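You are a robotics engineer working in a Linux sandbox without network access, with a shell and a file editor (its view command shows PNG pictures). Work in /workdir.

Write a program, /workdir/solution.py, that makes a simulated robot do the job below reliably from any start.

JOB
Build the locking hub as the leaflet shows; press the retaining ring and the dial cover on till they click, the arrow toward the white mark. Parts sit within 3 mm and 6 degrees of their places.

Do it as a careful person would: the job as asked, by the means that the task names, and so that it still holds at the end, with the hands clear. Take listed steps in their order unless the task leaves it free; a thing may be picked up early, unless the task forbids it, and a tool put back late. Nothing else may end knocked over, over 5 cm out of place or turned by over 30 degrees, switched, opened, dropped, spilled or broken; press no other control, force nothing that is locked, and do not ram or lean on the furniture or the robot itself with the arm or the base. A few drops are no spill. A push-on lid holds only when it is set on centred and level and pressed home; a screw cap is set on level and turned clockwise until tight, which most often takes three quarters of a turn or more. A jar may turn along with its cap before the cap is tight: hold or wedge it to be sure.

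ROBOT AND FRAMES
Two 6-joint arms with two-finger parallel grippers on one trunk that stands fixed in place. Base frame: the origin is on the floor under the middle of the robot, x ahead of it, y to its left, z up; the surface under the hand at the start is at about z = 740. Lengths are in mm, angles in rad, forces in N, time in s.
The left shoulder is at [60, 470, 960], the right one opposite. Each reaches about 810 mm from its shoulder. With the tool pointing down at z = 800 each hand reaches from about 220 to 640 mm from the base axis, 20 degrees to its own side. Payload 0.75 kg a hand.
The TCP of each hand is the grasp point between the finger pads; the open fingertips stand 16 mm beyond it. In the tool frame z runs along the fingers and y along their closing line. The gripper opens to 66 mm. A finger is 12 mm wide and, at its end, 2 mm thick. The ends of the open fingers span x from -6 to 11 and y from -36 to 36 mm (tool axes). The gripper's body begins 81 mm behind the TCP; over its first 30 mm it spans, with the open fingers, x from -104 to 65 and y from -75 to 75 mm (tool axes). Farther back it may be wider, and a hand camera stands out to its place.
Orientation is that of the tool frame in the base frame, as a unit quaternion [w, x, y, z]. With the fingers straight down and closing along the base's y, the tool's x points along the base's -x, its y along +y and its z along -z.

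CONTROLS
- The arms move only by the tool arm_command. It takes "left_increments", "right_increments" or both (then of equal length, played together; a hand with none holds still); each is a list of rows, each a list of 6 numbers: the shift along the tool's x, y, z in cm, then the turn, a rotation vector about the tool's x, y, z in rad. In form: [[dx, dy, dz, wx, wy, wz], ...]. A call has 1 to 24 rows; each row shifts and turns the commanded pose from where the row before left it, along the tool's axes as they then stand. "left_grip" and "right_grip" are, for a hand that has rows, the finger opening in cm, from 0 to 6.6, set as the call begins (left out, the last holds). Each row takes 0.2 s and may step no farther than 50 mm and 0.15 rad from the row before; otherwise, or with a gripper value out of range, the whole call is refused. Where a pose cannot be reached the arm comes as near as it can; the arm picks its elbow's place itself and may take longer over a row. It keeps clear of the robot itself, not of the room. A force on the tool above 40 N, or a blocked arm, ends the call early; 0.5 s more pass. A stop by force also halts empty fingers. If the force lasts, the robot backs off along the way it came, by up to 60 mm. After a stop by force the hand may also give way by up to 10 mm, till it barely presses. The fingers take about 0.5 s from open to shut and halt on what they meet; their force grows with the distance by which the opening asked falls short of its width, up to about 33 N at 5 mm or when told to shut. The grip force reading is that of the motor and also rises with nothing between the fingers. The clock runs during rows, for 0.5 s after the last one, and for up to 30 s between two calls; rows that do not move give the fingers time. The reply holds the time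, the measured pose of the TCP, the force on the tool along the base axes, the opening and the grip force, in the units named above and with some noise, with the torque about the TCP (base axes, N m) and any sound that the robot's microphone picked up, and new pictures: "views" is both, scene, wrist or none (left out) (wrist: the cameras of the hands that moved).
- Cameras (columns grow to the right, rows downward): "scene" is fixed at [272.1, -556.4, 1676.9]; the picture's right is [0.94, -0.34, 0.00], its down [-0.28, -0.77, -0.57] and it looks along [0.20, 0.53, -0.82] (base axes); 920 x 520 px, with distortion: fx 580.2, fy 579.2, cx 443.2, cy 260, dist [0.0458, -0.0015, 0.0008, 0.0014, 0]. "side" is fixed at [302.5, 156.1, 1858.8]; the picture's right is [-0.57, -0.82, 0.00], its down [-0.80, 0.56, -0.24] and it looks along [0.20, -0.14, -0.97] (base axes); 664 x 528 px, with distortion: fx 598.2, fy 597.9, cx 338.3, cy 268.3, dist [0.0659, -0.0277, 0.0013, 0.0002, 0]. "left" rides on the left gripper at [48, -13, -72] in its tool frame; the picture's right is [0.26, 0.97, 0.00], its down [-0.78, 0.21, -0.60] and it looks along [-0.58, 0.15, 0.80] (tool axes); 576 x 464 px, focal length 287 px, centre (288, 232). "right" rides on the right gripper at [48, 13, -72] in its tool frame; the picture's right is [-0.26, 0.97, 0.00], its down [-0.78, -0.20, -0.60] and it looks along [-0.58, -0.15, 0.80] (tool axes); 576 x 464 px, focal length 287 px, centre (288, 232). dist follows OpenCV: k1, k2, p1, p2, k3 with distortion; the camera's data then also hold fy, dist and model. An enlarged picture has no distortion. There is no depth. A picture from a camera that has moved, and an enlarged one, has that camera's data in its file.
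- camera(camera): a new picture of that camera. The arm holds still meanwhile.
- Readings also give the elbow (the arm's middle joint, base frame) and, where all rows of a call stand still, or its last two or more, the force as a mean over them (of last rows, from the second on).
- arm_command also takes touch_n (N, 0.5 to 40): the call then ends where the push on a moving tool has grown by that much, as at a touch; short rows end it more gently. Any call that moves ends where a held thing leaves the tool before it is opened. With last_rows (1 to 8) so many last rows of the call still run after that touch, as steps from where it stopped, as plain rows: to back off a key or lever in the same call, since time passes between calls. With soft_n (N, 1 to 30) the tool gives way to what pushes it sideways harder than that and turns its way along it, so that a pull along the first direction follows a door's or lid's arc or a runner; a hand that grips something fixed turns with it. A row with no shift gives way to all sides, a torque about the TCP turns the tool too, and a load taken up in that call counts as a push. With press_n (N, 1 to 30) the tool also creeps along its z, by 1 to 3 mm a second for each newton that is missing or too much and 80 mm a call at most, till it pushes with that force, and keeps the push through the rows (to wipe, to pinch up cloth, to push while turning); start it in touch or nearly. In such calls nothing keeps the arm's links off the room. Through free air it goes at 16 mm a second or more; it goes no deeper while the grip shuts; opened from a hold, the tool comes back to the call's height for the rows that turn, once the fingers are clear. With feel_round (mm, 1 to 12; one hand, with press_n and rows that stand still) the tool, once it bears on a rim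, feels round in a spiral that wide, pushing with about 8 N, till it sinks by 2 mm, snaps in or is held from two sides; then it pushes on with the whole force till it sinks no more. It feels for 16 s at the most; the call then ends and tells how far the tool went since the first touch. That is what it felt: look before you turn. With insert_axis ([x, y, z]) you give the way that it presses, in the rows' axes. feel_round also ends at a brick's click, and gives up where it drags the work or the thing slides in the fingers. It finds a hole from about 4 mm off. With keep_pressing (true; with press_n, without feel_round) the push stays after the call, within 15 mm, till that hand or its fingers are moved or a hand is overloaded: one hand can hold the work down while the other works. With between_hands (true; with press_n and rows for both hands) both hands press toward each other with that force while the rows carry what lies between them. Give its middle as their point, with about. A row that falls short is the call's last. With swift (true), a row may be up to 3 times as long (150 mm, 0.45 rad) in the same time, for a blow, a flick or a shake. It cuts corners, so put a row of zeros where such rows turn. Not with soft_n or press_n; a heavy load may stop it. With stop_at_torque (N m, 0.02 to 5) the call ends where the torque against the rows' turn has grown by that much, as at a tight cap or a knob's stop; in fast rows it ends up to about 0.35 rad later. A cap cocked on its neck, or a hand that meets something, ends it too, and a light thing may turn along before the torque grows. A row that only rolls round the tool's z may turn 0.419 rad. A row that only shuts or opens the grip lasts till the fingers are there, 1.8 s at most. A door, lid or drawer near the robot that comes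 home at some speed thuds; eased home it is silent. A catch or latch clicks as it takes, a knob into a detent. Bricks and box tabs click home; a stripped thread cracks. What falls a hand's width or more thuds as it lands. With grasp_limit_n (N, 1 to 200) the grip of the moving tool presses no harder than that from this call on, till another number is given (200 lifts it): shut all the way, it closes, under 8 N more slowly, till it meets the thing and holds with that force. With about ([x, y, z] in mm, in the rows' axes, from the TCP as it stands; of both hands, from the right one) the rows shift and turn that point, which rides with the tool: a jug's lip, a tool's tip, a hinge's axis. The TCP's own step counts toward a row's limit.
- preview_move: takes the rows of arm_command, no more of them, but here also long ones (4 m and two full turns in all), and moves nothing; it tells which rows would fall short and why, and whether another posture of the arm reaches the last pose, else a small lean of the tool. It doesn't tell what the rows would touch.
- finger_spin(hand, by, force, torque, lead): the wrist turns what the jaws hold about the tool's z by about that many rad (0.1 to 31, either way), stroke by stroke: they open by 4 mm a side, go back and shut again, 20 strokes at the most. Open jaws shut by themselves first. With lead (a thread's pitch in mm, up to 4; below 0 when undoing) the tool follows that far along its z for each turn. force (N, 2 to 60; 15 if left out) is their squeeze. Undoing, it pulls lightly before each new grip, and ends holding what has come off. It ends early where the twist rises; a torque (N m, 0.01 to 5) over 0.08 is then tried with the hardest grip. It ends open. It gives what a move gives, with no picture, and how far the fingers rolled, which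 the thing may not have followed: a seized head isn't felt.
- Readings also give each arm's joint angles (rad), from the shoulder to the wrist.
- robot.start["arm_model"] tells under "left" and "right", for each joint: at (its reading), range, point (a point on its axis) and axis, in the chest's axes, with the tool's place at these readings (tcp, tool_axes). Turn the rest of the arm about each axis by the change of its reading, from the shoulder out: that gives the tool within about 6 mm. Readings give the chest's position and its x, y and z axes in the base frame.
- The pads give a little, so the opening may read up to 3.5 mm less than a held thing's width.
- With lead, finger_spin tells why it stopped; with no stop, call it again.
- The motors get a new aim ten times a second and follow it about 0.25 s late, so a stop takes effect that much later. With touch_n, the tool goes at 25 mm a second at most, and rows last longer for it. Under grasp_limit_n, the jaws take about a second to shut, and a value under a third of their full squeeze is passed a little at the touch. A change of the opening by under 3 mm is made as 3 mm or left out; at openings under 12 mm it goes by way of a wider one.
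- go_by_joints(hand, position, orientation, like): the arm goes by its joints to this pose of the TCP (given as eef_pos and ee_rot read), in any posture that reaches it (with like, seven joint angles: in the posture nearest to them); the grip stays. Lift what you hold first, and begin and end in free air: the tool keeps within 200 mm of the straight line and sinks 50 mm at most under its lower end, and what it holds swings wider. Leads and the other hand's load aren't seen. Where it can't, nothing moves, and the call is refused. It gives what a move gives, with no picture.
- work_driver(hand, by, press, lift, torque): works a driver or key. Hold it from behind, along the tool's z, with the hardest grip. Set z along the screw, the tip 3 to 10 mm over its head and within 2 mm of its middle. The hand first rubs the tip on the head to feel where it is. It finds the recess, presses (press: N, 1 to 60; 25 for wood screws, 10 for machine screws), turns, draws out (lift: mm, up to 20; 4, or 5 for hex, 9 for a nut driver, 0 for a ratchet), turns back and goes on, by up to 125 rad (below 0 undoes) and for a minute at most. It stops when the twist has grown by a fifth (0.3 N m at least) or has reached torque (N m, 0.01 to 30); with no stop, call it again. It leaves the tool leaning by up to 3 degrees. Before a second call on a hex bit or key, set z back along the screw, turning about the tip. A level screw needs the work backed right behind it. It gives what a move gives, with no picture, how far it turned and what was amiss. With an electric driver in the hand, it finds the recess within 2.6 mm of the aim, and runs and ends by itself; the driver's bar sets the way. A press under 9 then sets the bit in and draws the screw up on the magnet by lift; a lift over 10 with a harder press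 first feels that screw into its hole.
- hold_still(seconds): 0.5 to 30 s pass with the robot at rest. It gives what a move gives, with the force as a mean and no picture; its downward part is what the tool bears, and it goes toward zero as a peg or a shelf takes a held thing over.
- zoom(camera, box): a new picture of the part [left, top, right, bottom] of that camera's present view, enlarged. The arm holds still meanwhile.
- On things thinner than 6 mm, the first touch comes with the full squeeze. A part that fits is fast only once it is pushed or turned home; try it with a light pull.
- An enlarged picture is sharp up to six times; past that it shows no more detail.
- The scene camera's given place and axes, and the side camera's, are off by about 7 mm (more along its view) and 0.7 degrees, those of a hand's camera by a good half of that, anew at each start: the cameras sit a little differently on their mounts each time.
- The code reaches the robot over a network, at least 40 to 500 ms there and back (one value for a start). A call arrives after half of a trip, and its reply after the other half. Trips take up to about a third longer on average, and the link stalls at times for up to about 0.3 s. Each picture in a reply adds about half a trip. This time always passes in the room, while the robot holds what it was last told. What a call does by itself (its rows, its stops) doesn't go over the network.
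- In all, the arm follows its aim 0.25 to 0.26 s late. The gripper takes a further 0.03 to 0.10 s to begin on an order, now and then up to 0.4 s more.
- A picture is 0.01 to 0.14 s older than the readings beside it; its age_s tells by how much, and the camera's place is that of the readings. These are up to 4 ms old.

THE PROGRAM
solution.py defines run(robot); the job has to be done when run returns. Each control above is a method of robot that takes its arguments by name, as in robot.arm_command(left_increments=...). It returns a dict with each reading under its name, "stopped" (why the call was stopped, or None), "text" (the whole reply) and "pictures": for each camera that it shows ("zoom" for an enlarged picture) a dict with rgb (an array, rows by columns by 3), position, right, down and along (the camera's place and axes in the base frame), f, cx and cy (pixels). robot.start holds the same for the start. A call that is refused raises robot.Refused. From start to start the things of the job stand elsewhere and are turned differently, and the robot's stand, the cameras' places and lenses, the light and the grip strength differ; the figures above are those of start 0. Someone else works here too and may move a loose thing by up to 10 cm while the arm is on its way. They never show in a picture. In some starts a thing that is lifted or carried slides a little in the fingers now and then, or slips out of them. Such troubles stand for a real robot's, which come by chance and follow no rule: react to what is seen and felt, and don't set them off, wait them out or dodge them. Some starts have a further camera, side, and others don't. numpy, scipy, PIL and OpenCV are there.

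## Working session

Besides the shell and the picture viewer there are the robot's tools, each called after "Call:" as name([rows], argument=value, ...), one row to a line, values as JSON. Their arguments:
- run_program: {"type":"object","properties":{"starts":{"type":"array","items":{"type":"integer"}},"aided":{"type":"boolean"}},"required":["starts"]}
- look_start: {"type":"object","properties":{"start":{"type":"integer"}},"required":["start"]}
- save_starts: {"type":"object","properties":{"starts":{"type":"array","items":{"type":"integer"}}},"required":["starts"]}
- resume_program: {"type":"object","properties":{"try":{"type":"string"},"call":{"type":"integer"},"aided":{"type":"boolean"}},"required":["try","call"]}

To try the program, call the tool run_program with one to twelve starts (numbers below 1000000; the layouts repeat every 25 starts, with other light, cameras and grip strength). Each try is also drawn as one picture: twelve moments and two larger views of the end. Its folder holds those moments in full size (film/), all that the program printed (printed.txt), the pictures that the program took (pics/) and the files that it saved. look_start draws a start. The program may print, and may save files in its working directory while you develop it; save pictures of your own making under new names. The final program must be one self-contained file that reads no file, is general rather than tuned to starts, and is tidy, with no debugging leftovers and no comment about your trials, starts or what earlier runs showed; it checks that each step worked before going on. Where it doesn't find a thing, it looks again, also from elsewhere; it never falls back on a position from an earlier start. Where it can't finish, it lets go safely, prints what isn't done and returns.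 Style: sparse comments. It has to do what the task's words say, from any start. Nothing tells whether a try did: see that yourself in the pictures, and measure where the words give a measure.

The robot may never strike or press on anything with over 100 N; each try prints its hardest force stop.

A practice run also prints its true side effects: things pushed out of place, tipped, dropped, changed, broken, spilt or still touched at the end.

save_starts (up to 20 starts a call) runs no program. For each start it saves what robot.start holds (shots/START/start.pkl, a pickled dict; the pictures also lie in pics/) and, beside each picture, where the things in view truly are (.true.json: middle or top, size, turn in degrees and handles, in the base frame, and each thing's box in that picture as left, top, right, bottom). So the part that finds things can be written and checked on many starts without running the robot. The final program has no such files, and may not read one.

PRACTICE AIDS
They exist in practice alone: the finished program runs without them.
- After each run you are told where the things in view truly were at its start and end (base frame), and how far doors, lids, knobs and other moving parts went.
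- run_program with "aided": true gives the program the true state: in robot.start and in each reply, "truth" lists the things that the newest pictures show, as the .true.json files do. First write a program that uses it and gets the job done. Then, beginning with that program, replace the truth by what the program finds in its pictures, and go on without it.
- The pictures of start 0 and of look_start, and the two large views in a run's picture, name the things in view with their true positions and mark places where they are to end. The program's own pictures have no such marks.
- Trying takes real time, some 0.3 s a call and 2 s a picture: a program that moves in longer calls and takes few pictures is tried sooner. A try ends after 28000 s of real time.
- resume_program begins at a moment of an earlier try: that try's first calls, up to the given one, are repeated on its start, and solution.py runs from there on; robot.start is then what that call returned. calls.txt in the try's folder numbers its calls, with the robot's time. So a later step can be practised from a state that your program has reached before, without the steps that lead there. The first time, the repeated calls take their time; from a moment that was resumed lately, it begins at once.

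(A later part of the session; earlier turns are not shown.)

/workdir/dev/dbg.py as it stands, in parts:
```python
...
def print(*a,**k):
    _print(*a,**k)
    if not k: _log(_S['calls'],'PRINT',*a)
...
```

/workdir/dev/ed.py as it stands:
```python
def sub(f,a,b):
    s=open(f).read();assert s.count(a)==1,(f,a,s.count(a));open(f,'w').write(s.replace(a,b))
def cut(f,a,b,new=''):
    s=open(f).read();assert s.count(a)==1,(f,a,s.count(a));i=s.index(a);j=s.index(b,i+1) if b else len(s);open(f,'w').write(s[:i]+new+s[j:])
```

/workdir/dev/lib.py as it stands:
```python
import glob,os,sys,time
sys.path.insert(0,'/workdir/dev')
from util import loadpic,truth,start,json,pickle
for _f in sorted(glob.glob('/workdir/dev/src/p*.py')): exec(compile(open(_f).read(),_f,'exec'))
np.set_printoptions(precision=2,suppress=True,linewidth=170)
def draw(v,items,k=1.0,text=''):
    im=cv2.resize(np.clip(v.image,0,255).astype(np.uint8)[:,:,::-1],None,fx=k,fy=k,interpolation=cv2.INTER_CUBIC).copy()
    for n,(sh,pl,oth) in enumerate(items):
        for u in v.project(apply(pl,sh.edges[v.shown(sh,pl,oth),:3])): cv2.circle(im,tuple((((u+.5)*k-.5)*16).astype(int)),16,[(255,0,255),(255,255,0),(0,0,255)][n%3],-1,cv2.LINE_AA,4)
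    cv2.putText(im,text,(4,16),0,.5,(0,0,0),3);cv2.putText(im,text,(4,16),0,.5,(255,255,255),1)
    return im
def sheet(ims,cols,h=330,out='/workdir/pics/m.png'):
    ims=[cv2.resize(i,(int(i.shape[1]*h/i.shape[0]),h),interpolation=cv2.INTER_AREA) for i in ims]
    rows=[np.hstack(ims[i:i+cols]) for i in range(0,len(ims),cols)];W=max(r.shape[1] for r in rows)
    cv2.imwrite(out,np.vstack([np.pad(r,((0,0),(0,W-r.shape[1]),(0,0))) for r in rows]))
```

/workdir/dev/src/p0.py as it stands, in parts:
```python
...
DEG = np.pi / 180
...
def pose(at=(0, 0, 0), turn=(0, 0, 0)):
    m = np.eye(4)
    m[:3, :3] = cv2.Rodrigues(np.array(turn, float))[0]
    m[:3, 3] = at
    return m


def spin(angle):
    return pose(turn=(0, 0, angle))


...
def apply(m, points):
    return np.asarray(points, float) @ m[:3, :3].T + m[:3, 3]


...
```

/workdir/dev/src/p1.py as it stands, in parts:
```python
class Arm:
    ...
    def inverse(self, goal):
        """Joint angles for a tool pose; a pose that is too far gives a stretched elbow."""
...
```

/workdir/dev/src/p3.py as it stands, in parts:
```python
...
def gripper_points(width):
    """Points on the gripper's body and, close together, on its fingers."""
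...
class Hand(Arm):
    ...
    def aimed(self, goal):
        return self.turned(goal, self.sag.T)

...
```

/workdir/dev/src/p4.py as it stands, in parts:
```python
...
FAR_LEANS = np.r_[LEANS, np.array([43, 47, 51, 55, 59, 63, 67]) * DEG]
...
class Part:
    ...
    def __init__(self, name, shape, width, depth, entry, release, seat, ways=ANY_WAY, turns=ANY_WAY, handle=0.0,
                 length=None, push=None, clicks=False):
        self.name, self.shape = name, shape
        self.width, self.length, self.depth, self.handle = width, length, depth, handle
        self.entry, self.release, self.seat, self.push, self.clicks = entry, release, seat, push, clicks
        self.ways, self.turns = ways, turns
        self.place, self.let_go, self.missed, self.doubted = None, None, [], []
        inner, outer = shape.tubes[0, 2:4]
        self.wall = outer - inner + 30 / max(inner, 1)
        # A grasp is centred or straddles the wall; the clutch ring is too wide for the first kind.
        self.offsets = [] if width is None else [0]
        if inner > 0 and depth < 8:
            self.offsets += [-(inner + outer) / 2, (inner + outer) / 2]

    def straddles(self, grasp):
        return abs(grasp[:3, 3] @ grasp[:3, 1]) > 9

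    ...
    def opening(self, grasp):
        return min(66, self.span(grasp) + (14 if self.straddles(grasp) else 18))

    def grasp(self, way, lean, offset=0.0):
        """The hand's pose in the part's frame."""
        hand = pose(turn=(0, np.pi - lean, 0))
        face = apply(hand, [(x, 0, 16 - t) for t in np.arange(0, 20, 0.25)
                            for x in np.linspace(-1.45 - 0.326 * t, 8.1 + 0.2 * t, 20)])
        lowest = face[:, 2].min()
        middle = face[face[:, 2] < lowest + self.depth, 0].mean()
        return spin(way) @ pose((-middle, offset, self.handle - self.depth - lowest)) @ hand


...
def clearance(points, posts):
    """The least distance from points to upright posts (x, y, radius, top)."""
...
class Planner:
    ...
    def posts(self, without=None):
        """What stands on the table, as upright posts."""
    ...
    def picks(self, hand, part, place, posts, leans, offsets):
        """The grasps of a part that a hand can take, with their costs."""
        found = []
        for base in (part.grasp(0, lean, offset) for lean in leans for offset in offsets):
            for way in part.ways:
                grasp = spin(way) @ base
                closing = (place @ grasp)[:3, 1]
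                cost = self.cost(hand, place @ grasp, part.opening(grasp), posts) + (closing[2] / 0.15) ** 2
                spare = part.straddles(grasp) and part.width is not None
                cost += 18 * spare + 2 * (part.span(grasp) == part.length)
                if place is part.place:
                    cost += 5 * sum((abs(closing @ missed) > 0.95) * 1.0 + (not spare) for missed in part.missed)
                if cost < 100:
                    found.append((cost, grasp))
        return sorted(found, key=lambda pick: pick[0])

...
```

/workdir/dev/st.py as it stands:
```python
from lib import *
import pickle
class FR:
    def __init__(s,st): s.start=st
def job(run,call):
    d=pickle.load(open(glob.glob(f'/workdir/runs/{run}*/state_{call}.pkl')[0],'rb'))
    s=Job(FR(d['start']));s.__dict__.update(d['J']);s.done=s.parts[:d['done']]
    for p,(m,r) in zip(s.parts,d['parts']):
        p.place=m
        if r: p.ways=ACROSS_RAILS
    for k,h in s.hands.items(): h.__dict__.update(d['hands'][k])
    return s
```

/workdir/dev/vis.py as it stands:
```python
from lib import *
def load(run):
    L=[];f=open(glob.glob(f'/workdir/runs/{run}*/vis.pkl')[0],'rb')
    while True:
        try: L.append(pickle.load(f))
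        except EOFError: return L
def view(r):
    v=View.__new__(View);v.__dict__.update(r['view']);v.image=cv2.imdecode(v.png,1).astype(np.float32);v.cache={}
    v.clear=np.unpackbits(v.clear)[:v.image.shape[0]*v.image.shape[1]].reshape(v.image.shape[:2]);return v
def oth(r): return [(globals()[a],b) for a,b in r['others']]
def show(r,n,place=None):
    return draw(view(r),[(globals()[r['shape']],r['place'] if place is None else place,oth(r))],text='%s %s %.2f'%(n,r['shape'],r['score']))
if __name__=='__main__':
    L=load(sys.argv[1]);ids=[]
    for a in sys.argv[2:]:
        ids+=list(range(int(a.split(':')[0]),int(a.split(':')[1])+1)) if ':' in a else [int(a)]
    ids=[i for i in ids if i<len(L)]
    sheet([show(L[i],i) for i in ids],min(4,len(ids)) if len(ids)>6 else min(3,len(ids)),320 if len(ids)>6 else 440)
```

Call:
run_program(starts=[100,101,102,103,104,105,106,107,108,109,110,111], aided=true)

```text
start 100: the program ran to its end; ended at 726 s after 486 calls; force stops 0; side effects: none; picture: runs/052_start100/film.png
truly, at the start (base frame, mm): thrust washer middle [539.0, 275.0, 762.0], turned -65.0 degrees; drive gear middle [576.0, 365.0, 759.0], turned -170.0 degrees; return spring middle [374.0, -3.0, 747.0], turned -129.0 degrees; dial spring middle [412.0, -87.0, 746.0], turned -127.0 degrees; clutch ring middle [498.0, -266.0, 746.0], turned 100.0 degrees; cam cup middle [380.0, -301.0, 753.0], turned -125.0 degrees; retaining ring middle [577.0, 193.0, 762.0], turned -65.0 degrees; dial cover middle [652.0, -325.0, 766.0], turned -162.0 degrees
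truly, at the end (base frame, mm): thrust washer middle [560.0, -49.0, 797.0], turned -150.0 degrees; drive gear middle [560.0, -50.0, 812.0], turned 150.0 degrees; return spring middle [561.0, -50.0, 802.0], turned -142.0 degrees; dial spring middle [559.0, -50.0, 843.0], turned -105.0 degrees; clutch ring middle [560.0, -50.0, 815.0], turned 90.0 degrees; cam cup middle [560.0, -50.0, 834.0], turned -170.0 degrees; retaining ring middle [560.0, -50.0, 828.0], turned -169.0 degrees; dial cover middle [560.0, -50.0, 848.0], turned -89.0 degrees; parts board middle [608.0, 257.0, 750.0], turned -65.0 degrees

start 101: the program ran to its end; ended at 700 s after 517 calls; force stops 1, the hardest at 40 N; side effects: none; picture: runs/052_start101/film.png
truly, at the start (base frame, mm): thrust washer middle [538.0, 194.0, 762.0], turned -122.0 degrees; drive gear middle [413.0, -60.0, 753.0], turned -6.0 degrees; return spring middle [602.0, 124.0, 757.0], turned -60.0 degrees; dial spring middle [414.0, -241.0, 746.0], turned -20.0 degrees; clutch ring middle [640.0, -363.0, 746.0], turned -23.0 degrees; cam cup middle [333.0, -391.0, 753.0], turned -8.0 degrees; retaining ring middle [491.0, 117.0, 762.0], turned -122.0 degrees; dial cover middle [617.0, -504.0, 766.0], turned 25.0 degrees; parts board middle [562.0, 127.0, 750.0], turned -122.0 degrees
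truly, at the end (base frame, mm): thrust washer middle [560.0, -150.0, 797.0], turned -164.0 degrees; drive gear middle [560.0, -150.0, 812.0], turned -30.0 degrees; return spring middle [561.0, -150.0, 802.0], turned -87.0 degrees; clutch ring middle [560.0, -150.0, 815.0], turned -29.0 degrees; cam cup middle [559.0, -150.0, 834.0], turned -64.0 degrees; retaining ring middle [560.0, -150.0, 828.0], turned -162.0 degrees; dial cover middle [560.0, -150.0, 848.0], turned -91.0 degrees
Trying again: the drive gear is not where it was.
Trying again: the retaining ring is not in the fingers.

start 102: the program ran to its end; ended at 699 s after 488 calls; force stops 0; side effects: none; picture: runs/052_start102/film.png
truly, at the start (base frame, mm): thrust washer middle [486.0, 193.0, 762.0], turned -111.0 degrees; drive gear middle [638.0, 89.0, 759.0], turned -133.0 degrees; return spring middle [365.0, -49.0, 747.0], turned 149.0 degrees; dial spring middle [453.0, -337.0, 746.0], turned 101.0 degrees; clutch ring middle [590.0, -312.0, 746.0], turned -13.0 degrees; cam cup middle [355.0, -214.0, 753.0], turned 49.0 degrees; retaining ring middle [453.0, 109.0, 762.0], turned -111.0 degrees; dial cover middle [537.0, -441.0, 766.0], turned 73.0 degrees; parts board middle [521.0, 131.0, 750.0], turned -111.0 degrees
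truly, at the end (base frame, mm): thrust washer middle [560.0, -150.0, 797.0], turned 169.0 degrees; drive gear middle [560.0, -150.0, 812.0], turned 150.0 degrees; return spring middle [560.0, -151.0, 802.0], turned 129.0 degrees; dial spring middle [559.0, -151.0, 843.0], turned 124.0 degrees; clutch ring middle [560.0, -150.0, 815.0], turned 30.0 degrees; cam cup middle [560.0, -150.0, 834.0], turned 57.0 degrees; retaining ring middle [560.0, -150.0, 828.0], turned 173.0 degrees; dial cover middle [560.0, -150.0, 848.0], turned -89.0 degrees; parts board middle [521.0, 131.0, 750.0], turned -111.0 degrees
Trying again: the drive gear is not where it was.
Trying again: the return spring is not where it was.

start 103: the program ran to its end; ended at 566 s after 415 calls; force stops 0; side effects: none; picture: runs/052_start103/film.png
truly, at the start (base frame, mm): thrust washer middle [523.0, 71.0, 762.0], turned -83.0 degrees; drive gear middle [406.0, -128.0, 753.0], turned 116.0 degrees; return spring middle [353.0, 12.0, 747.0], turned -168.0 degrees; dial spring middle [523.0, -398.0, 746.0], turned 65.0 degrees; clutch ring middle [345.0, -238.0, 746.0], turned 179.0 degrees; cam cup middle [605.0, -485.0, 753.0], turned 164.0 degrees; retaining ring middle [534.0, -19.0, 762.0], turned -83.0 degrees; dial cover middle [405.0, -434.0, 766.0], turned -98.0 degrees; parts board middle [583.0, 33.0, 750.0], turned -83.0 degrees
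truly, at the end (base frame, mm): thrust washer middle [560.0, -250.0, 797.0], turned 171.0 degrees; drive gear middle [560.0, -250.0, 812.0], turned 91.0 degrees; return spring middle [560.0, -250.0, 802.0], turned 163.0 degrees; dial spring middle [562.0, -250.0, 843.0], turned 83.0 degrees; clutch ring middle [560.0, -250.0, 815.0], turned 150.0 degrees; cam cup middle [562.0, -250.0, 834.0], turned -180.0 degrees; retaining ring middle [560.0, -250.0, 828.0], turned -77.0 degrees; dial cover middle [560.0, -250.0, 848.0], turned -90.0 degrees

start 104: the program ran to its end; ended at 887 s after 599 calls; force stops 0; side effects: none; picture: runs/052_start104/film.png
truly, at the start (base frame, mm): thrust washer middle [505.0, 244.0, 762.0], turned -87.0 degrees; drive gear middle [378.0, 22.0, 753.0], turned -101.0 degrees; return spring middle [679.0, 237.0, 755.0], turned 79.0 degrees; dial spring middle [324.0, -343.0, 746.0], turned 118.0 degrees; clutch ring middle [522.0, -273.0, 746.0], turned -159.0 degrees; cam cup middle [328.0, -188.0, 753.0], turned 54.0 degrees; retaining ring middle [510.0, 155.0, 762.0], turned -87.0 degrees; dial cover middle [701.0, -312.0, 766.0], turned 91.0 degrees; parts board middle [563.0, 203.0, 750.0], turned -87.0 degrees
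truly, at the end (base frame, mm): thrust washer middle [559.0, -50.0, 797.0], turned -172.0 degrees; drive gear middle [560.0, -50.0, 812.0], turned -89.0 degrees; return spring middle [560.0, -49.0, 802.0], turned -52.0 degrees; dial spring middle [558.0, -51.0, 843.0], turned -135.0 degrees; clutch ring middle [560.0, -50.0, 815.0], turned -149.0 degrees; cam cup middle [559.0, -51.0, 834.0], turned -23.0 degrees; retaining ring middle [560.0, -50.0, 828.0], turned -146.0 degrees; dial cover middle [560.0, -50.0, 848.0], turned -90.0 degrees; parts board middle [563.0, 203.0, 750.0], turned -87.0 degrees
Trying again: the thrust washer is not where it was.
Trying again: the thrust washer is not in the fingers.
Trying again: the return spring is not where it was.
Trying again: the return spring is not where it was.

start 105: the program ran to its end; ended at 886 s after 533 calls; force stops 0; side effects: none; picture: runs/052_start105/film.png
truly, at the start (base frame, mm): thrust washer middle [461.0, 218.0, 762.0], turned -65.0 degrees; drive gear middle [662.0, 199.0, 761.0], turned 129.0 degrees; return spring middle [355.0, 4.0, 747.0], turned -169.0 degrees; dial spring middle [368.0, -238.0, 746.0], turned 57.0 degrees; clutch ring middle [640.0, -336.0, 746.0], turned -153.0 degrees; cam cup middle [347.0, -129.0, 753.0], turned 129.0 degrees; retaining ring middle [499.0, 136.0, 762.0], turned -65.0 degrees; dial cover middle [456.0, -375.0, 766.0], turned 138.0 degrees; parts board middle [530.0, 200.0, 750.0], turned -65.0 degrees
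truly, at the end (base frame, mm): thrust washer middle [559.0, -100.0, 797.0], turned -77.0 degrees; drive gear middle [560.0, -100.0, 812.0], turned -30.0 degrees; return spring middle [558.0, -100.0, 802.0], turned 162.0 degrees; dial spring middle [560.0, -100.0, 843.0], turned 103.0 degrees; clutch ring middle [561.0, -100.0, 815.0], turned -150.0 degrees; cam cup middle [560.0, -99.0, 834.0], turned 100.0 degrees; retaining ring middle [560.0, -100.0, 828.0], turned 173.0 degrees; dial cover middle [560.0, -100.0, 848.0], turned -90.0 degrees; parts board middle [532.0, 202.0, 750.0], turned -66.0 degrees
Trying again: the thrust washer is not in the fingers.
Trying again: the retaining ring does not go in.
Trying again: the return spring is not where it was.

start 106: the program ran to its end; ended at 619 s after 426 calls; force stops 0; side effects: none; picture: runs/052_start106/film.png
truly, at the start (base frame, mm): thrust washer middle [426.0, 168.0, 762.0], turned -84.0 degrees; drive gear middle [496.0, 215.0, 763.0], turned -9.0 degrees; return spring middle [404.0, -171.0, 747.0], turned -51.0 degrees; dial spring middle [500.0, -499.0, 746.0], turned 70.0 degrees; clutch ring middle [672.0, -354.0, 746.0], turned 54.0 degrees; cam cup middle [346.0, -330.0, 753.0], turned -74.0 degrees; retaining ring middle [436.0, 79.0, 762.0], turned -84.0 degrees; dial cover middle [508.0, -371.0, 766.0], turned -118.0 degrees; parts board middle [486.0, 129.0, 750.0], turned -84.0 degrees
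truly, at the end (base frame, mm): thrust washer middle [559.0, -150.0, 797.0], turned -166.0 degrees; drive gear middle [560.0, -150.0, 812.0], turned -90.0 degrees; return spring middle [560.0, -151.0, 802.0], turned -68.0 degrees; dial spring middle [559.0, -150.0, 843.0], turned 97.0 degrees; clutch ring middle [560.0, -151.0, 815.0], turned 90.0 degrees; cam cup middle [560.0, -150.0, 834.0], turned -107.0 degrees; retaining ring middle [560.0, -150.0, 828.0], turned -117.0 degrees; dial cover middle [560.0, -150.0, 848.0], turned -90.0 degrees; parts board middle [486.0, 129.0, 750.0], turned -84.0 degrees

start 107: the program ran to its end; ended at 833 s after 545 calls; force stops 0; side effects: none; picture: runs/052_start107/film.png
truly, at the start (base frame, mm): thrust washer middle [467.0, 229.0, 762.0], turned -87.0 degrees; drive gear middle [406.0, 142.0, 760.0], turned 2.0 degrees; return spring middle [664.0, 148.0, 752.0], turned 119.0 degrees; dial spring middle [326.0, 29.0, 746.0], turned -53.0 degrees; clutch ring middle [589.0, -293.0, 746.0], turned 36.0 degrees; cam cup middle [445.0, -265.0, 753.0], turned -178.0 degrees; retaining ring middle [472.0, 139.0, 762.0], turned -87.0 degrees; dial cover middle [550.0, -443.0, 766.0], turned 157.0 degrees; parts board middle [525.0, 187.0, 750.0], turned -87.0 degrees
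truly, at the end (base frame, mm): thrust washer middle [560.0, -50.0, 797.0], turned -179.0 degrees; drive gear middle [560.0, -50.0, 812.0], turned -30.0 degrees; return spring middle [561.0, -51.0, 802.0], turned -146.0 degrees; dial spring middle [559.0, -50.0, 843.0], turned -64.0 degrees; clutch ring middle [560.0, -49.0, 815.0], turned 30.0 degrees; cam cup middle [559.0, -49.0, 834.0], turned 156.0 degrees; retaining ring middle [560.0, -50.0, 828.0], turned -141.0 degrees; dial cover middle [560.0, -50.0, 848.0], turned -90.0 degrees; parts board middle [524.0, 188.0, 750.0], turned -87.0 degrees
Trying again: the dial spring is not where it was.

start 108: the program ran to its end; ended at 839 s after 530 calls; force stops 0; side effects: none; picture: runs/052_start108/film.png
truly, at the start (base frame, mm): thrust washer middle [470.0, 151.0, 762.0], turned -88.0 degrees; drive gear middle [732.0, 190.0, 753.0], turned 78.0 degrees; return spring middle [614.0, 52.0, 757.0], turned 22.0 degrees; dial spring middle [373.0, -271.0, 746.0], turned 61.0 degrees; clutch ring middle [377.0, -158.0, 746.0], turned -165.0 degrees; cam cup middle [393.0, -466.0, 753.0], turned -128.0 degrees; retaining ring middle [472.0, 61.0, 762.0], turned -88.0 degrees; dial cover middle [591.0, -362.0, 766.0], turned 81.0 degrees; parts board middle [526.0, 107.0, 750.0], turned -88.0 degrees
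truly, at the end (base frame, mm): thrust washer middle [560.0, -150.0, 797.0], turned -152.0 degrees; drive gear middle [560.0, -150.0, 812.0], turned 90.0 degrees; return spring middle [560.0, -151.0, 802.0], turned -13.0 degrees; dial spring middle [559.0, -150.0, 843.0], turned 87.0 degrees; clutch ring middle [560.0, -150.0, 815.0], turned -150.0 degrees; cam cup middle [559.0, -150.0, 834.0], turned -87.0 degrees; retaining ring middle [560.0, -150.0, 828.0], turned -164.0 degrees; dial cover middle [560.0, -150.0, 848.0], turned -89.0 degrees
Trying again: the drive gear is not where it was.
Trying again: the drive gear is not where it was.

start 109: the program ran to its end; ended at 707 s after 279 calls; force stops 0; side effects: none; picture: runs/052_start109/film.png
truly, at the start (base frame, mm): thrust washer middle [438.0, 170.0, 762.0], turned -76.0 degrees; drive gear middle [579.0, -28.0, 758.0], turned 123.0 degrees; return spring middle [388.0, -114.0, 747.0], turned 100.0 degrees; dial spring middle [407.0, -199.0, 746.0], turned -136.0 degrees; clutch ring middle [548.0, -384.0, 746.0], turned 79.0 degrees; cam cup middle [410.0, -404.0, 753.0], turned -91.0 degrees; retaining ring middle [460.0, 83.0, 762.0], turned -76.0 degrees; dial cover middle [538.0, -538.0, 766.0], turned 111.0 degrees; parts board middle [502.0, 140.0, 750.0], turned -76.0 degrees
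truly, at the end (base frame, mm): thrust washer middle [560.0, -150.0, 797.0], turned -139.0 degrees; drive gear middle [579.0, -28.0, 758.0], turned 123.0 degrees; return spring middle [388.0, -114.0, 747.0], turned 100.0 degrees; dial spring middle [407.0, -199.0, 746.0], turned -136.0 degrees; clutch ring middle [548.0, -384.0, 746.0], turned 79.0 degrees; cam cup middle [410.0, -404.0, 753.0], turned -91.0 degrees; retaining ring middle [460.0, 83.0, 762.0], turned -76.0 degrees; dial cover middle [538.0, -538.0, 766.0], turned 111.0 degrees; parts board middle [502.0, 140.0, 750.0], turned -76.0 degrees
Trying again: the drive gear was not gripped well.
Trying again: the drive gear was not gripped well.
Trying again: the drive gear was not gripped well.
Trying again: the drive gear was not gripped well.
Trying again: the drive gear was not gripped well.
Trying again: the drive gear was not gripped well.
Trying again: the drive gear was not gripped well.
Trying again: the drive gear was not gripped well.
Trying again: the drive gear was not gripped well.
Stopped: the drive gear is out of reach. Not fitted: drive gear, retaining ring, return spring, clutch ring, cam cup, dial spring, dial cover

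start 110: the program ran to its end; ended at 196 s after 106 calls; force stops 0; side effects: none; picture: runs/052_start110/film.png
truly, at the start (base frame, mm): thrust washer middle [445.0, 140.0, 762.0], turned -97.0 degrees; drive gear middle [689.0, 128.0, 753.0], turned -64.0 degrees; return spring middle [389.0, -208.0, 747.0], turned 129.0 degrees; dial spring middle [496.0, -294.0, 746.0], turned 77.0 degrees; clutch ring middle [563.0, -380.0, 746.0], turned 17.0 degrees; cam cup middle [342.0, -462.0, 753.0], turned -87.0 degrees; retaining ring middle [434.0, 50.0, 762.0], turned -97.0 degrees; dial cover middle [712.0, -480.0, 766.0], turned -80.0 degrees; parts board middle [494.0, 88.0, 750.0], turned -97.0 degrees
truly, at the end (base frame, mm): thrust washer middle [560.0, -150.0, 797.0], turned -176.0 degrees; drive gear middle [772.0, 103.0, 753.0], turned -66.0 degrees; return spring middle [389.0, -208.0, 747.0], turned 129.0 degrees; dial spring middle [496.0, -294.0, 746.0], turned 77.0 degrees; clutch ring middle [563.0, -380.0, 746.0], turned 17.0 degrees; cam cup middle [342.0, -462.0, 753.0], turned -87.0 degrees; retaining ring middle [434.0, 50.0, 762.0], turned -97.0 degrees; dial cover middle [712.0, -480.0, 766.0], turned -80.0 degrees
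Trying again: the drive gear is not where it was.
Stopped: the drive gear is out of reach. Not fitted: drive gear, retaining ring, return spring, clutch ring, cam cup, dial spring, dial cover

start 111: the program ran to its end; ended at 679 s after 486 calls; force stops 0; side effects: none; picture: runs/052_start111/film.png
truly, at the start (base frame, mm): thrust washer middle [485.0, 182.0, 762.0], turned -93.0 degrees; drive gear middle [341.0, -167.0, 753.0], turned -140.0 degrees; return spring middle [522.0, -12.0, 747.0], turned 73.0 degrees; dial spring middle [710.0, -210.0, 746.0], turned -123.0 degrees; clutch ring middle [490.0, -328.0, 746.0], turned 78.0 degrees; cam cup middle [533.0, -430.0, 753.0], turned -82.0 degrees; retaining ring middle [480.0, 92.0, 762.0], turned -93.0 degrees; dial cover middle [680.0, -347.0, 766.0], turned 169.0 degrees; parts board middle [538.0, 134.0, 750.0], turned -93.0 degrees
truly, at the end (base frame, mm): thrust washer middle [560.0, -150.0, 797.0], turned -165.0 degrees; drive gear middle [560.0, -150.0, 812.0], turned -150.0 degrees; return spring middle [560.0, -151.0, 802.0], turned 59.0 degrees; dial spring middle [558.0, -149.0, 843.0], turned -137.0 degrees; clutch ring middle [560.0, -150.0, 815.0], turned 90.0 degrees; cam cup middle [559.0, -149.0, 834.0], turned -39.0 degrees; retaining ring middle [560.0, -150.0, 828.0], turned -159.0 degrees; dial cover middle [560.0, -150.0, 848.0], turned -90.0 degrees
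Trying again: the cam cup is not where it was.
```

```bash
cd /workdir/dev; awk '/fit drive/,0' ../runs/052_start110/log.txt | cut -c1-220 | head -30; echo; awk '/fit drive/,0' ../runs/052_start109/log.txt | grep -v -E 'grip \(1\) 66|recover' | cut -c1-220 | head -50
```

```text
84 fit drive gear
  84 plan (0) left lean 44 q [-0.52 -0.25  0.67  0.24  0.43  2.74] spot [300. 120.]
   v58 GEAR r50 0.78 [690.2 130.  765.6] d [ 3.9 -2.7  0.9] tilt [ 0.  -0.7] yaw -5.0 0.3s
  88 plan (0) left lean 47 q [-0.53 -0.24  0.65  0.31  0.39 -0.43] spot [ 380. -100.]
      T drive gear [772.0, 103.0, 753.0] -66.0 0
  90 grip (1) 66 -> 66.0
   v59 GEAR r30 0.00 [690.2 129.1 766. ] d [0. 0. 0.] tilt [ 0. -0.] yaw -5.0 0.5s
91 PRINT Trying again: the drive gear is not where it was.
91 recover
92 find drive gear
92 survey  
  spot 78 GEAR 0.14/0.17/0.00/0.00/0.16/0.00/0.00/0.00/0.00/0.00/0.00/0.00/0.00/0.00/0.00/0.00/0.00/0.67
  100 survey (8) hub [ 559. -145.  829.] board 260 thrust [-1.  5.] drive [-4.  3.] retaining [-1.  9.] return [-3.  1.] clutch [-2.  5.] cam [-4.  6.] dial [-0.  5.] dial [-1.  5.]
  100 plan (0) None
   v78 GEAR r50 0.67 [773.2 103.  765.7] d [ 4.9 -3.2 -2.4] tilt [ 0. -0.] yaw -7.1 0.9s
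  103 plan (0) None
103 PRINT Stopped: the drive gear is out of reach. Not fitted: drive gear, retaining ring, return spring, clutch ring, cam cup, dial spring, dial cover
103 withdraw
103 recover

80 fit drive gear
  80 plan (0) left lean 39 q [-0.74 -0.24  0.67 -0.27  0.32  0.19] spot [380. -20.]
   v36 GEAR r50 0.88 [576.6 -28.4 769.3] d [-1.9  2.4  0.9] tilt [-0.1 11.4] yaw -0.1 0.2s
  84 plan (0) left lean 39 q [-0.73 -0.25  0.68 -0.35  0.35  0.3 ] spot [380. -20.]
   v37 GEAR r30 0.88 [573.6 -32.3 767.8] d [-3.1 -3.9 -1.4] tilt [-0.4 11.1] yaw -1.0 0.1s
87 pick left drive gear 
  89 descend True -1.3,0.4,2 -1.4,-0.2,1
   v38 GEAR r7 0.82 [573.5 -32.3 768. ] d [-0.  -0.1  0.1] tilt [-0.4 11.1] yaw -0.9 0.1s
  95 descend False -1.3,-0.1,18 0.2,-1.0,18 -0.2,-0.6,14 -0.3,-0.8,13 -0.7,1.2,7 -0.3,0.7,7(F8)
   v39 GEAR r4 0.74 [573.5 -32.9 767.7] d [-0.  -0.6 -0.2] tilt [-0.4 11.1] yaw -0.9 0.1s
96 PRINT Trying again: the drive gear was not gripped well.
  97 plan (0) right lean 34 q [ 0.75 -0.2   0.42 -0.19  0.94  0.  ] spot None
   v40 GEAR r50 0.83 [582.6 -29.6 766.6] d [ 9.1  3.3 -1.2] tilt [-0.1 11.7] yaw 2.3 0.4s
  102 plan (0) left lean 39 q [-0.74 -0.22  0.63 -0.26  0.36  0.17] spot [380. -20.]
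   v41 GEAR r30 0.87 [573.4 -31.9 768. ] d [-9.2 -2.3  1.4] tilt [-0.4 11.1] yaw -0.9 0.1s
108 pick left drive gear 
  112 descend True -0.8,0.6,8 -0.9,-0.4,5 -0.1,-1.4,3 0.3,-0.0,-0
   v42 GEAR r7 0.78 [573.2 -32.6 767.9] d [-0.2 -0.7 -0.1] tilt [-0.4 11.1] yaw -0.9 0.1s
  117 descend False 0.5,0.7,18 0.6,0.8,15 0.2,-0.1,12 -0.4,0.3,9 0.5,-0.5,9(F10)
   v43 GEAR r4 0.73 [573.3 -33.1 767.7] d [ 0.  -0.5 -0.2] tilt [-0.4 11.1] yaw -1.0 0.1s
118 PRINT Trying again: the drive gear was not gripped well.
  119 plan (0) right lean 34 q [ 0.75 -0.2   0.43 -0.19  0.94  0.01] spot None
   v44 GEAR r50 0.82 [582.5 -29.6 766.7] d [ 9.3  3.5 -1. ] tilt [ 0.  11.7] yaw 2.3 0.5s
  124 plan (0) right lean 44 q [ 0.85 -0.2   0.53 -0.7   0.85 -2.33] spot None
   v45 GEAR r30 0.90 [586.5 -29.1 769.8] d [4.  0.5 3.1] tilt [ 0.2 11.7] yaw 1.3 0.1s
128 pick right drive gear 
  132 descend True 1.0,-2.5,8 0.9,-2.3,4 1.5,-0.1,4 -0.2,0.1,-2
   v46 GEAR r7 0.89 [585.9 -29.2 769.7] d [-0.6 -0.1 -0.1] tilt [ 0.2 11.7] yaw 1.4 0.1s
  137 descend False 0.4,0.2,17 0.4,1.3,16 0.4,0.0,11 0.3,-0.2,10(F5) 0.7,0.0,10(F7)
   v47 GEAR r4 0.89 [586.3 -29.3 769.8] d [ 0.4 -0.   0.1] tilt [ 0.2 11.7] yaw 1.3 0.2s
138 PRINT Trying again: the drive gear was not gripped well.
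  139 plan (0) left lean 39 q [-0.73 -0.21  0.6  -0.3   0.39  0.23] spot [380. -20.]
   v48 GEAR r50 0.87 [576.7 -28.5 769.5] d [-9.5  0.7 -0.3] tilt [ 0.  11.3] yaw -0.2 0.2s
  145 plan (0) left lean 39 q [-0.73 -0.25  0.67 -0.35  0.35  0.3 ] spot [380. -20.]
   v49 GEAR r30 0.88 [573.3 -32.2 767.9] d [-3.4 -3.7 -1.6] tilt [-0.3 11.1] yaw -1.0 0.1s
148 pick left drive gear 
  150 descend True -1.7,-0.2,3 -1.5,-0.7,0
   v50 GEAR r7 0.81 [573.3 -32.4 767.9] d [-0.  -0.2  0. ] tilt [-0.4 11.1] yaw -0.9 0.1s
  155 descend False -1.5,-0.5,18 -0.4,-0.2,16 -0.5,0.1,13 -0.7,0.1,10 0.2,-0.5,9(F7)
   v51 GEAR r4 0.74 [573.5 -33.  767.9] d [ 0.2 -0.6 -0. ] tilt [-0.4 11.1] yaw -1.0 0.1s
156 PRINT Trying again: the drive gear was not gripped well.
  157 plan (0) right lean 34 q [ 0.75 -0.2   0.42 -0.19  0.94  0.01] spot None
   v52 GEAR r50 0.83 [582.5 -29.7 766.6] d [ 9.1  3.3 -1.4] tilt [ 0.  11.8] yaw 2.4 0.4s
  162 plan (0) right lean 44 q [ 0.85 -0.2   0.53 -0.7   0.85 -2.33] spot None
   v53 GEAR r30 0.90 [586.3 -28.9 769.9] d [3.8 0.8 3.4] tilt [ 0.2 11.8] yaw 1.3 0.1s
  166 plan (0) right lean 44 q [ 0.85 -0.17  0.47 -0.69  0.89 -2.34] spot None
   v54 GEAR r30 0.90 [586.5 -28.9 769.9] d [ 0.2 -0.  -0. ] tilt [ 0.2 11.8] yaw 1.3 0.2s
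169 pick right drive gear 
  174 descend True 1.0,2.2,10 0.6,2.2,7 0.5,0.5,3 0.8,0.1,3 -0.6,0.2,-2
   v55 GEAR r7 0.88 [586.4 -29.1 769.9] d [-0.1 -0.2  0. ] tilt [ 0.2 11.8] yaw 1.3 0.1s
```

```bash
cd /workdir/dev; for d in ../runs/03*_start9; do echo $d; awk '/fit drive/,/insert drive/' $d/log.txt | grep -E 'plan|descend|GEAR r(50|30)|grip \(1\) 0' | cut -c1-200 | head -8; done; python3 vis.py 052_start109 36 37 39 45 47 43
```

```text
../runs/035_start9
  84 plan (0) right lean 34 q [ 0.73 -0.19  0.4  -0.11  0.91 -0.09] spot None
   v39 GEAR r50 0.79 [583.3 -28.9 766.1] d [ 1.6 -0.1 -2.1] tilt [-0.1 11.7] yaw 2.4 0.2s
  87 plan (0) right lean 34 q [ 0.72 -0.17  0.38 -0.1   0.91 -0.1 ] spot None
  93 descend True -0.5,-1.2,7 -0.6,-1.8,3 -0.5,0.9,-4
  103 descend False 1.0,-2.6,14 0.7,-3.7,15 -0.5,-1.1,15 0.0,-0.7,13 0.4,-0.3,14 0.7,0.1,13 1.0,2.0,11(F5) 1.0,1.4,10 1.0,3.1,10(F5) 0.4,3.7,9(F6)
  105 plan (0) left lean 39 q [-0.62 -0.04  0.29 -0.8   0.76  1.05] spot [420. -40.]
   v43 GEAR r50 0.90 [575.  -26.  768.2] d [-8.5  4.1  3.2] tilt [ 1.2 10.1] yaw -0.1 0.1s
  111 plan (0) left lean 29 q [-0.72 -0.11  0.31 -0.23  0.77  0.14] spot [420. -40.]
```

View /workdir/pics/m.png

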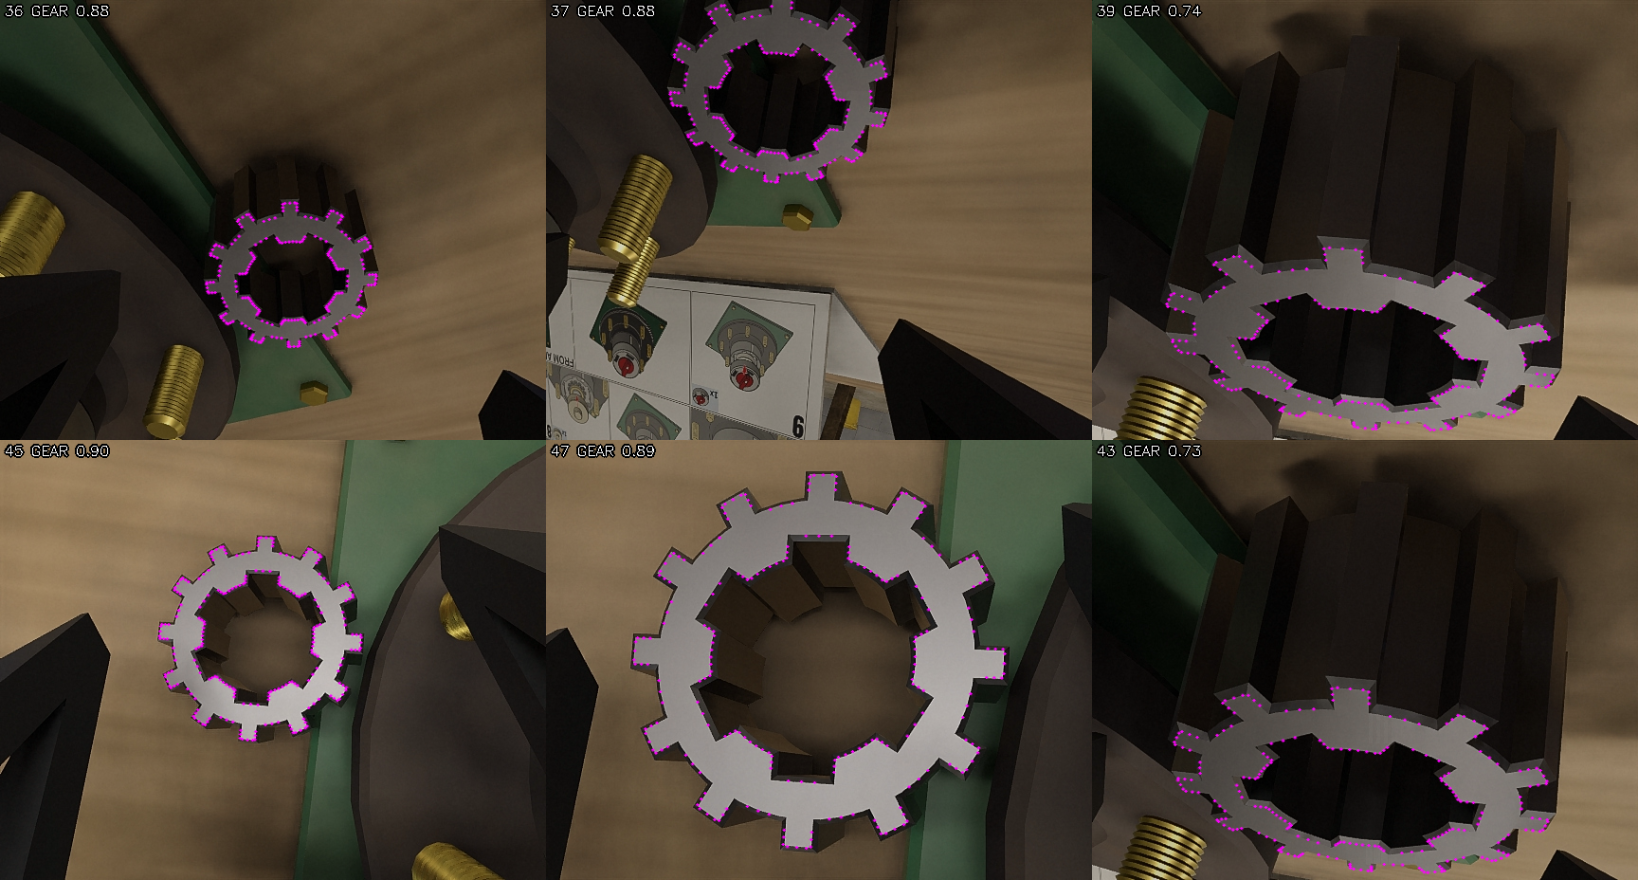

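```bash
cd /workdir/dev; ls -d ../runs/*_start{9,34,59,84} 2>/dev/null; awk '/fit drive/,/insert drive/' ../runs/036_start34/log.txt | grep -E 'plan|descend|GEAR r(50|30)|grip \(1\) 0' | cut -c1-200 | head -12; cat > t20.py <<'E'
from st import *
import vis
L=vis.load('052_start109');s=job('052_start109',80);p=s.parts[1];p.place=L[36]['place'];posts=s.posts(p);print(s.hub[:3,3],p.place[:3,3])
for h in s.hands.values():
  for cost,g in s.picks(h,p,p.place,posts,FAR_LEANS,[0,-19.2,19.2])[:7]:
    G=p.place@g;w=p.opening(g)
    print(h.side,'%.1f'%cost,'W' if p.straddles(g) else ' ','lean %.0f az %.0f'%(np.arccos(-G[2,2])/DEG,np.arctan2(G[1,2],G[0,2])/DEG),'near' if G[2,0]<0 else 'far',h.inverse(h.aimed(G)),'clear %.1f'%clearance(apply(G,gripper_points(round(w))),posts))
E
python3 t20.py
```

```text
../runs/022_start9
../runs/035_start9
[ 562.6  -154.05  825.04] [576.62 -28.41 769.26]
left 24.9   lean 48 az -53 near [-0.73 -0.25  0.68 -0.35  0.35  0.3 ] clear 0.1
left 26.1   lean 52 az -52 near [-0.73 -0.27  0.76 -0.53  0.23  0.48] clear 0.6
left 30.7   lean 56 az -51 near [-0.74 -0.28  0.82 -0.99  0.13  0.94] clear 0.9
left 31.2 W lean 48 az -53 near [-0.7  -0.24  0.66 -0.4   0.36  0.37] clear 19.3
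left 31.5 W lean 47 az -26 near [-0.83 -0.25  0.69  0.74  0.45 -1.19] clear 16.2
left 31.6   lean 43 az -54 near [-0.73 -0.21  0.55 -0.24  0.52  0.19] clear -0.6
left 32.3 W lean 51 az -24 near [-0.84 -0.25  0.74  0.99  0.41 -1.44] clear 8.7
right 34.3   lean 49 az 5 near [ 0.87 -0.25  0.68 -0.95  0.75  1.09] clear -2.4
right 37.3   lean 57 az 8 near [ 0.89 -0.28  0.83 -1.28  0.66  1.42] clear -2.7
right 37.5   lean 42 az 3 far [ 0.87 -0.2   0.54 -0.74  0.87 -2.25] clear -2.3
right 37.7   lean 53 az 7 near [ 0.88 -0.27  0.76 -1.1   0.69  1.25] clear -3.2
right 38.2   lean 45 az 4 near [ 0.87 -0.22  0.59 -0.81  0.82  0.95] clear -2.5
right 41.3 W lean 53 az 7 near [ 0.91 -0.21  0.65 -1.06  0.74  1.2 ] clear 4.5
right 44.4 W lean 49 az 5 near [ 0.9  -0.18  0.56 -0.91  0.8   1.05] clear 6.9awk: fatal: cannot open file `../runs/036_start34/log.txt' for reading: No such file or directory
```

```bash
cd /workdir/dev; cat > e.py <<'E'
from ed import *
f='src/p4.py'
sub(f,'''        if inner > 0 and depth < 8:
''','''        if inner > 0:
''')
sub(f,'''        lowest = face[:, 2].min()
        middle = face[face[:, 2] < lowest + self.depth, 0].mean()
        return spin(way) @ pose((-middle, offset, self.handle - self.depth - lowest)) @ hand
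''','''        lowest, depth = face[:, 2].min(), min(self.depth, 6) if offset else self.depth
        middle = face[face[:, 2] < lowest + depth, 0].mean()
        return spin(way) @ pose((-middle, offset, self.handle - depth - lowest)) @ hand
''')
sub(f,'cost += 5 * sum((abs(closing @ missed) > 0.95) * 1.0 + (not spare) for missed in part.missed)','cost += sum(4 * (abs(closing @ missed) > 0.95) + 8 * (not spare) for missed in part.missed)')
E
python3 e.py; cd ../runs; grep -B8 -A5 "40 N" 052_start101/log.txt | cut -c1-200; for s in 101 102 104 105 107 108 111; do echo "== $s"; grep -B4 "not where it was" 052_start$s/log.txt | cut -c1-170; done
```

```text
   v170 COVER r4 0.68 [ 563.6 -147.7  855.7] d [ 0.3 -0.3  0.2] tilt [ 0.3 -0.3] yaw -177.9 0.5s
   v171 COVERED_HUB r12 0.64 [ 563.2 -147.9  827.3] d [ 0.4 -0.1 -0.2] tilt [ 0.3 -0.1] yaw -177.5 0.6s
  508 watch (1) [-0.8 -0.  28.2] tilt [-0.3  0.3] yaw -0.3
  509 press (1) 10 F [-0.53  0.16  7.81] at [ 564.4 -147.7  880.6] None
  510 press (1) 15 F [-3.77 -2.98 13.55] at [ 564.4 -147.8  880.5] None
  511 !! heard: snap
      T dial cover [560.0, -150.0, 848.0] -91.0 0
  511 press (1) 20 F [ 7.99  6.03 27.82] at [ 563.5 -148.4  877.4] None
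  512 !! stopped in row 1 (right hand): the force on the tool passed its limit at 40 N (the readings are from after the stop); the commanded pose is now the measured one
  512 grip (1) 20 -> 19.7
  515 grip (1) 66 -> 65.6
   v172 COVERED_HUB r12 0.65 [ 561.4 -146.5  826.1] d [-1.3  1.3 -1.4] tilt [ 0.2 -0. ] yaw -177.5 0.5s
   v173 COVER r8 0.75 [ 561.3 -146.8  853.7] d [-0.4 -0.3  0.2] tilt [0.4 0. ] yaw -178.5 0.3s
  516 see_seat (3) [0.4 0.3 0.2] tilt [-0.4 -0. ] yaw -1.0
== 101
  82 see_seat (3) [-0.8 -0.1 -0.5] tilt [0.7 0.2] yaw 0.0
82 fit drive gear
  82 plan (0) right lean 14 q [ 0.91 -0.58  1.14 -0.18  0.84  0.33] spot None
   v37 GEAR r50 0.00 [413.6 -57.9 764.2] d [0. 0. 0.] tilt [1.4 3.7] yaw -6.0 1.8s
84 PRINT Trying again: the drive gear is not where it was.
== 102
  125 plan (0) right lean 14 q [ 0.87 -0.41  0.81  0.01  0.92  0.19] spot None
      T drive gear [408.0, 5.0, 753.0] 149.0 0
  127 grip (1) 66 -> 65.8
   v40 GEAR r30 0.00 [449.   -6.1 766.3] d [0. 0. 0.] tilt [-0.  0.] yaw -96.1 0.4s
128 PRINT Trying again: the drive gear is not where it was.
--
   v81 RETURN_SPRING r50 0.56 [364.1 -59.3 754.8] d [ 1.5 -7.9  0.5] tilt [-22.9 -21.5] yaw 1.7 0.9s
  269 plan (0) right lean 29 q [ 0.92 -0.61  1.21  0.03  0.89  0.1 ] spot None
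  271 grip (1) 66 -> 66.0
   v82 RETURN_SPRING r30 0.44 [367.7 -56.7 745.6] d [ 3.5  2.6 -9.2] tilt [-22.9 -21.5] yaw 1.7 0.7s
272 PRINT Trying again: the return spring is not where it was.
== 104
  48 plan (0) right lean 29 q [ 1.03 -0.63  1.41  0.55  0.44 -1.  ] spot None
      T thrust washer [271.0, 74.0, 742.0] -129.0 0
  50 grip (1) 66 -> 66.1
   v27 WASHER r30 0.00 [301.6  16.6 739.4] d [0. 0. 0.] tilt [ 0. -0.] yaw -45.6 0.4s
51 PRINT Trying again: the thrust washer is not where it was.
--
275 fit return spring
  275 plan (0) left lean 24 q [-0.43 -0.27  0.62  0.33  0.8  -0.02] spot [360.  40.]
  279 grip (1) 66 -> 65.7
   v90 RETURN_SPRING r50 0.37 [688.2 224.3 743.7] d [  6.9 -14.   -7.2] tilt [-1.7 -2.4] yaw 0.1 1.0s
280 PRINT Trying again: the return spring is not where it was.
--
  spot 92 RETURN_SPRING 0.77
  289 survey (8) hub [562. -52. 824.] board 202 thrust [ 3. -2.] drive [ 2. -2.] retaining [ 2. -2.] return [2. 1.] clutch [ 2. -0.] cam [ 1. -0.] dial [ 1. -1.] dial [ 1
  289 plan (0) left lean 24 q [-0.43 -0.26  0.61  0.32  0.82 -0.01] spot [360.  40.]
   v92 RETURN_SPRING r50 0.40 [682.1 228.5 748.7] d [ 0.7 -9.8 -2.4] tilt [-4.  -7.6] yaw -0.0 0.7s
291 PRINT Trying again: the return spring is not where it was.
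== 105
   v100 RETURN_SPRING r50 0.54 [348.5   3.3 753.3] d [-4.3 -4.8  5.2] tilt [-20.  -29.2] yaw 2.3 0.6s
  311 plan (0) right lean 29 q [ 1.05 -0.53  1.08 -0.1   0.85  0.04] spot None
  313 grip (1) 66 -> 65.9
   v101 RETURN_SPRING r30 0.45 [350.2   6.4 744.3] d [ 1.6  3.  -9. ] tilt [-20.  -29.2] yaw 2.3 0.7s
314 PRINT Trying again: the return spring is not where it was.
== 107
  444 plan (0) right lean 29 q [ 1.   -0.6   1.31  0.47  0.5  -0.95] spot None
   v129 DIAL_SPRING r50 0.32 [322.7  79.9 750.9] d [-3.6 54.6  3.9] tilt [4.6 4.8] yaw 0.2 0.4s
   v130 RING r6 0.53 [329.5  94.2 744.4] d [ 6.8 14.3 -6.5] tilt [7.  3.5] yaw 0.3 0.1s
   v131 DIAL_SPRING r6 0.79 [328.7  93.9 746. ] d [ 6.  13.9 -5. ] tilt [2.6 0.9] yaw 0.2 0.1s
446 PRINT Trying again: the dial spring is not where it was.
== 108
   v54 GEAR r50 0.82 [717.4 169.1 763.7] d [-14.3 -19.2  -5. ] tilt [-0.5 -1.5] yaw 12.5 0.2s
  84 plan (0) left lean 51 q [-0.39 -0.21  0.63 -0.5   0.36  0.56] spot [400. -60.]
  86 grip (1) 66 -> 65.9
   v55 GEAR r30 0.20 [731.  199.3 768. ] d [14.3 32.5  3.5] tilt [ 5.5 -1.8] yaw 9.1 1.3s
87 PRINT Trying again: the drive gear is not where it was.
--
   v70 GEAR r50 0.81 [714.1 164.8 763.7] d [-18.  -23.6  -4.3] tilt [ 0.1 -0. ] yaw 12.2 0.2s
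  99 plan (0) left lean 51 q [-0.39 -0.22  0.64 -0.5   0.36  0.56] spot [400. -60.]
  101 grip (1) 66 -> 65.9
   v71 GEAR r30 0.21 [742.2 195.4 764. ] d [27.9 30.7  0.2] tilt [1.4 5.4] yaw 3.0 0.5s
102 PRINT Trying again: the drive gear is not where it was.
== 111
  321 plan (0) right lean 14 q [ 0.07 -0.78  1.54  0.04  0.61  0.05] spot None
      T cam cup [536.0, -492.0, 753.0] -84.0 0
  323 grip (1) 42 -> 42.0
   v108 CUP r30 0.00 [ 533.1 -431.7  754.9] d [0. 0. 0.] tilt [ 0. -0.] yaw -0.0 0.3s
324 PRINT Trying again: the cam cup is not where it was.
```

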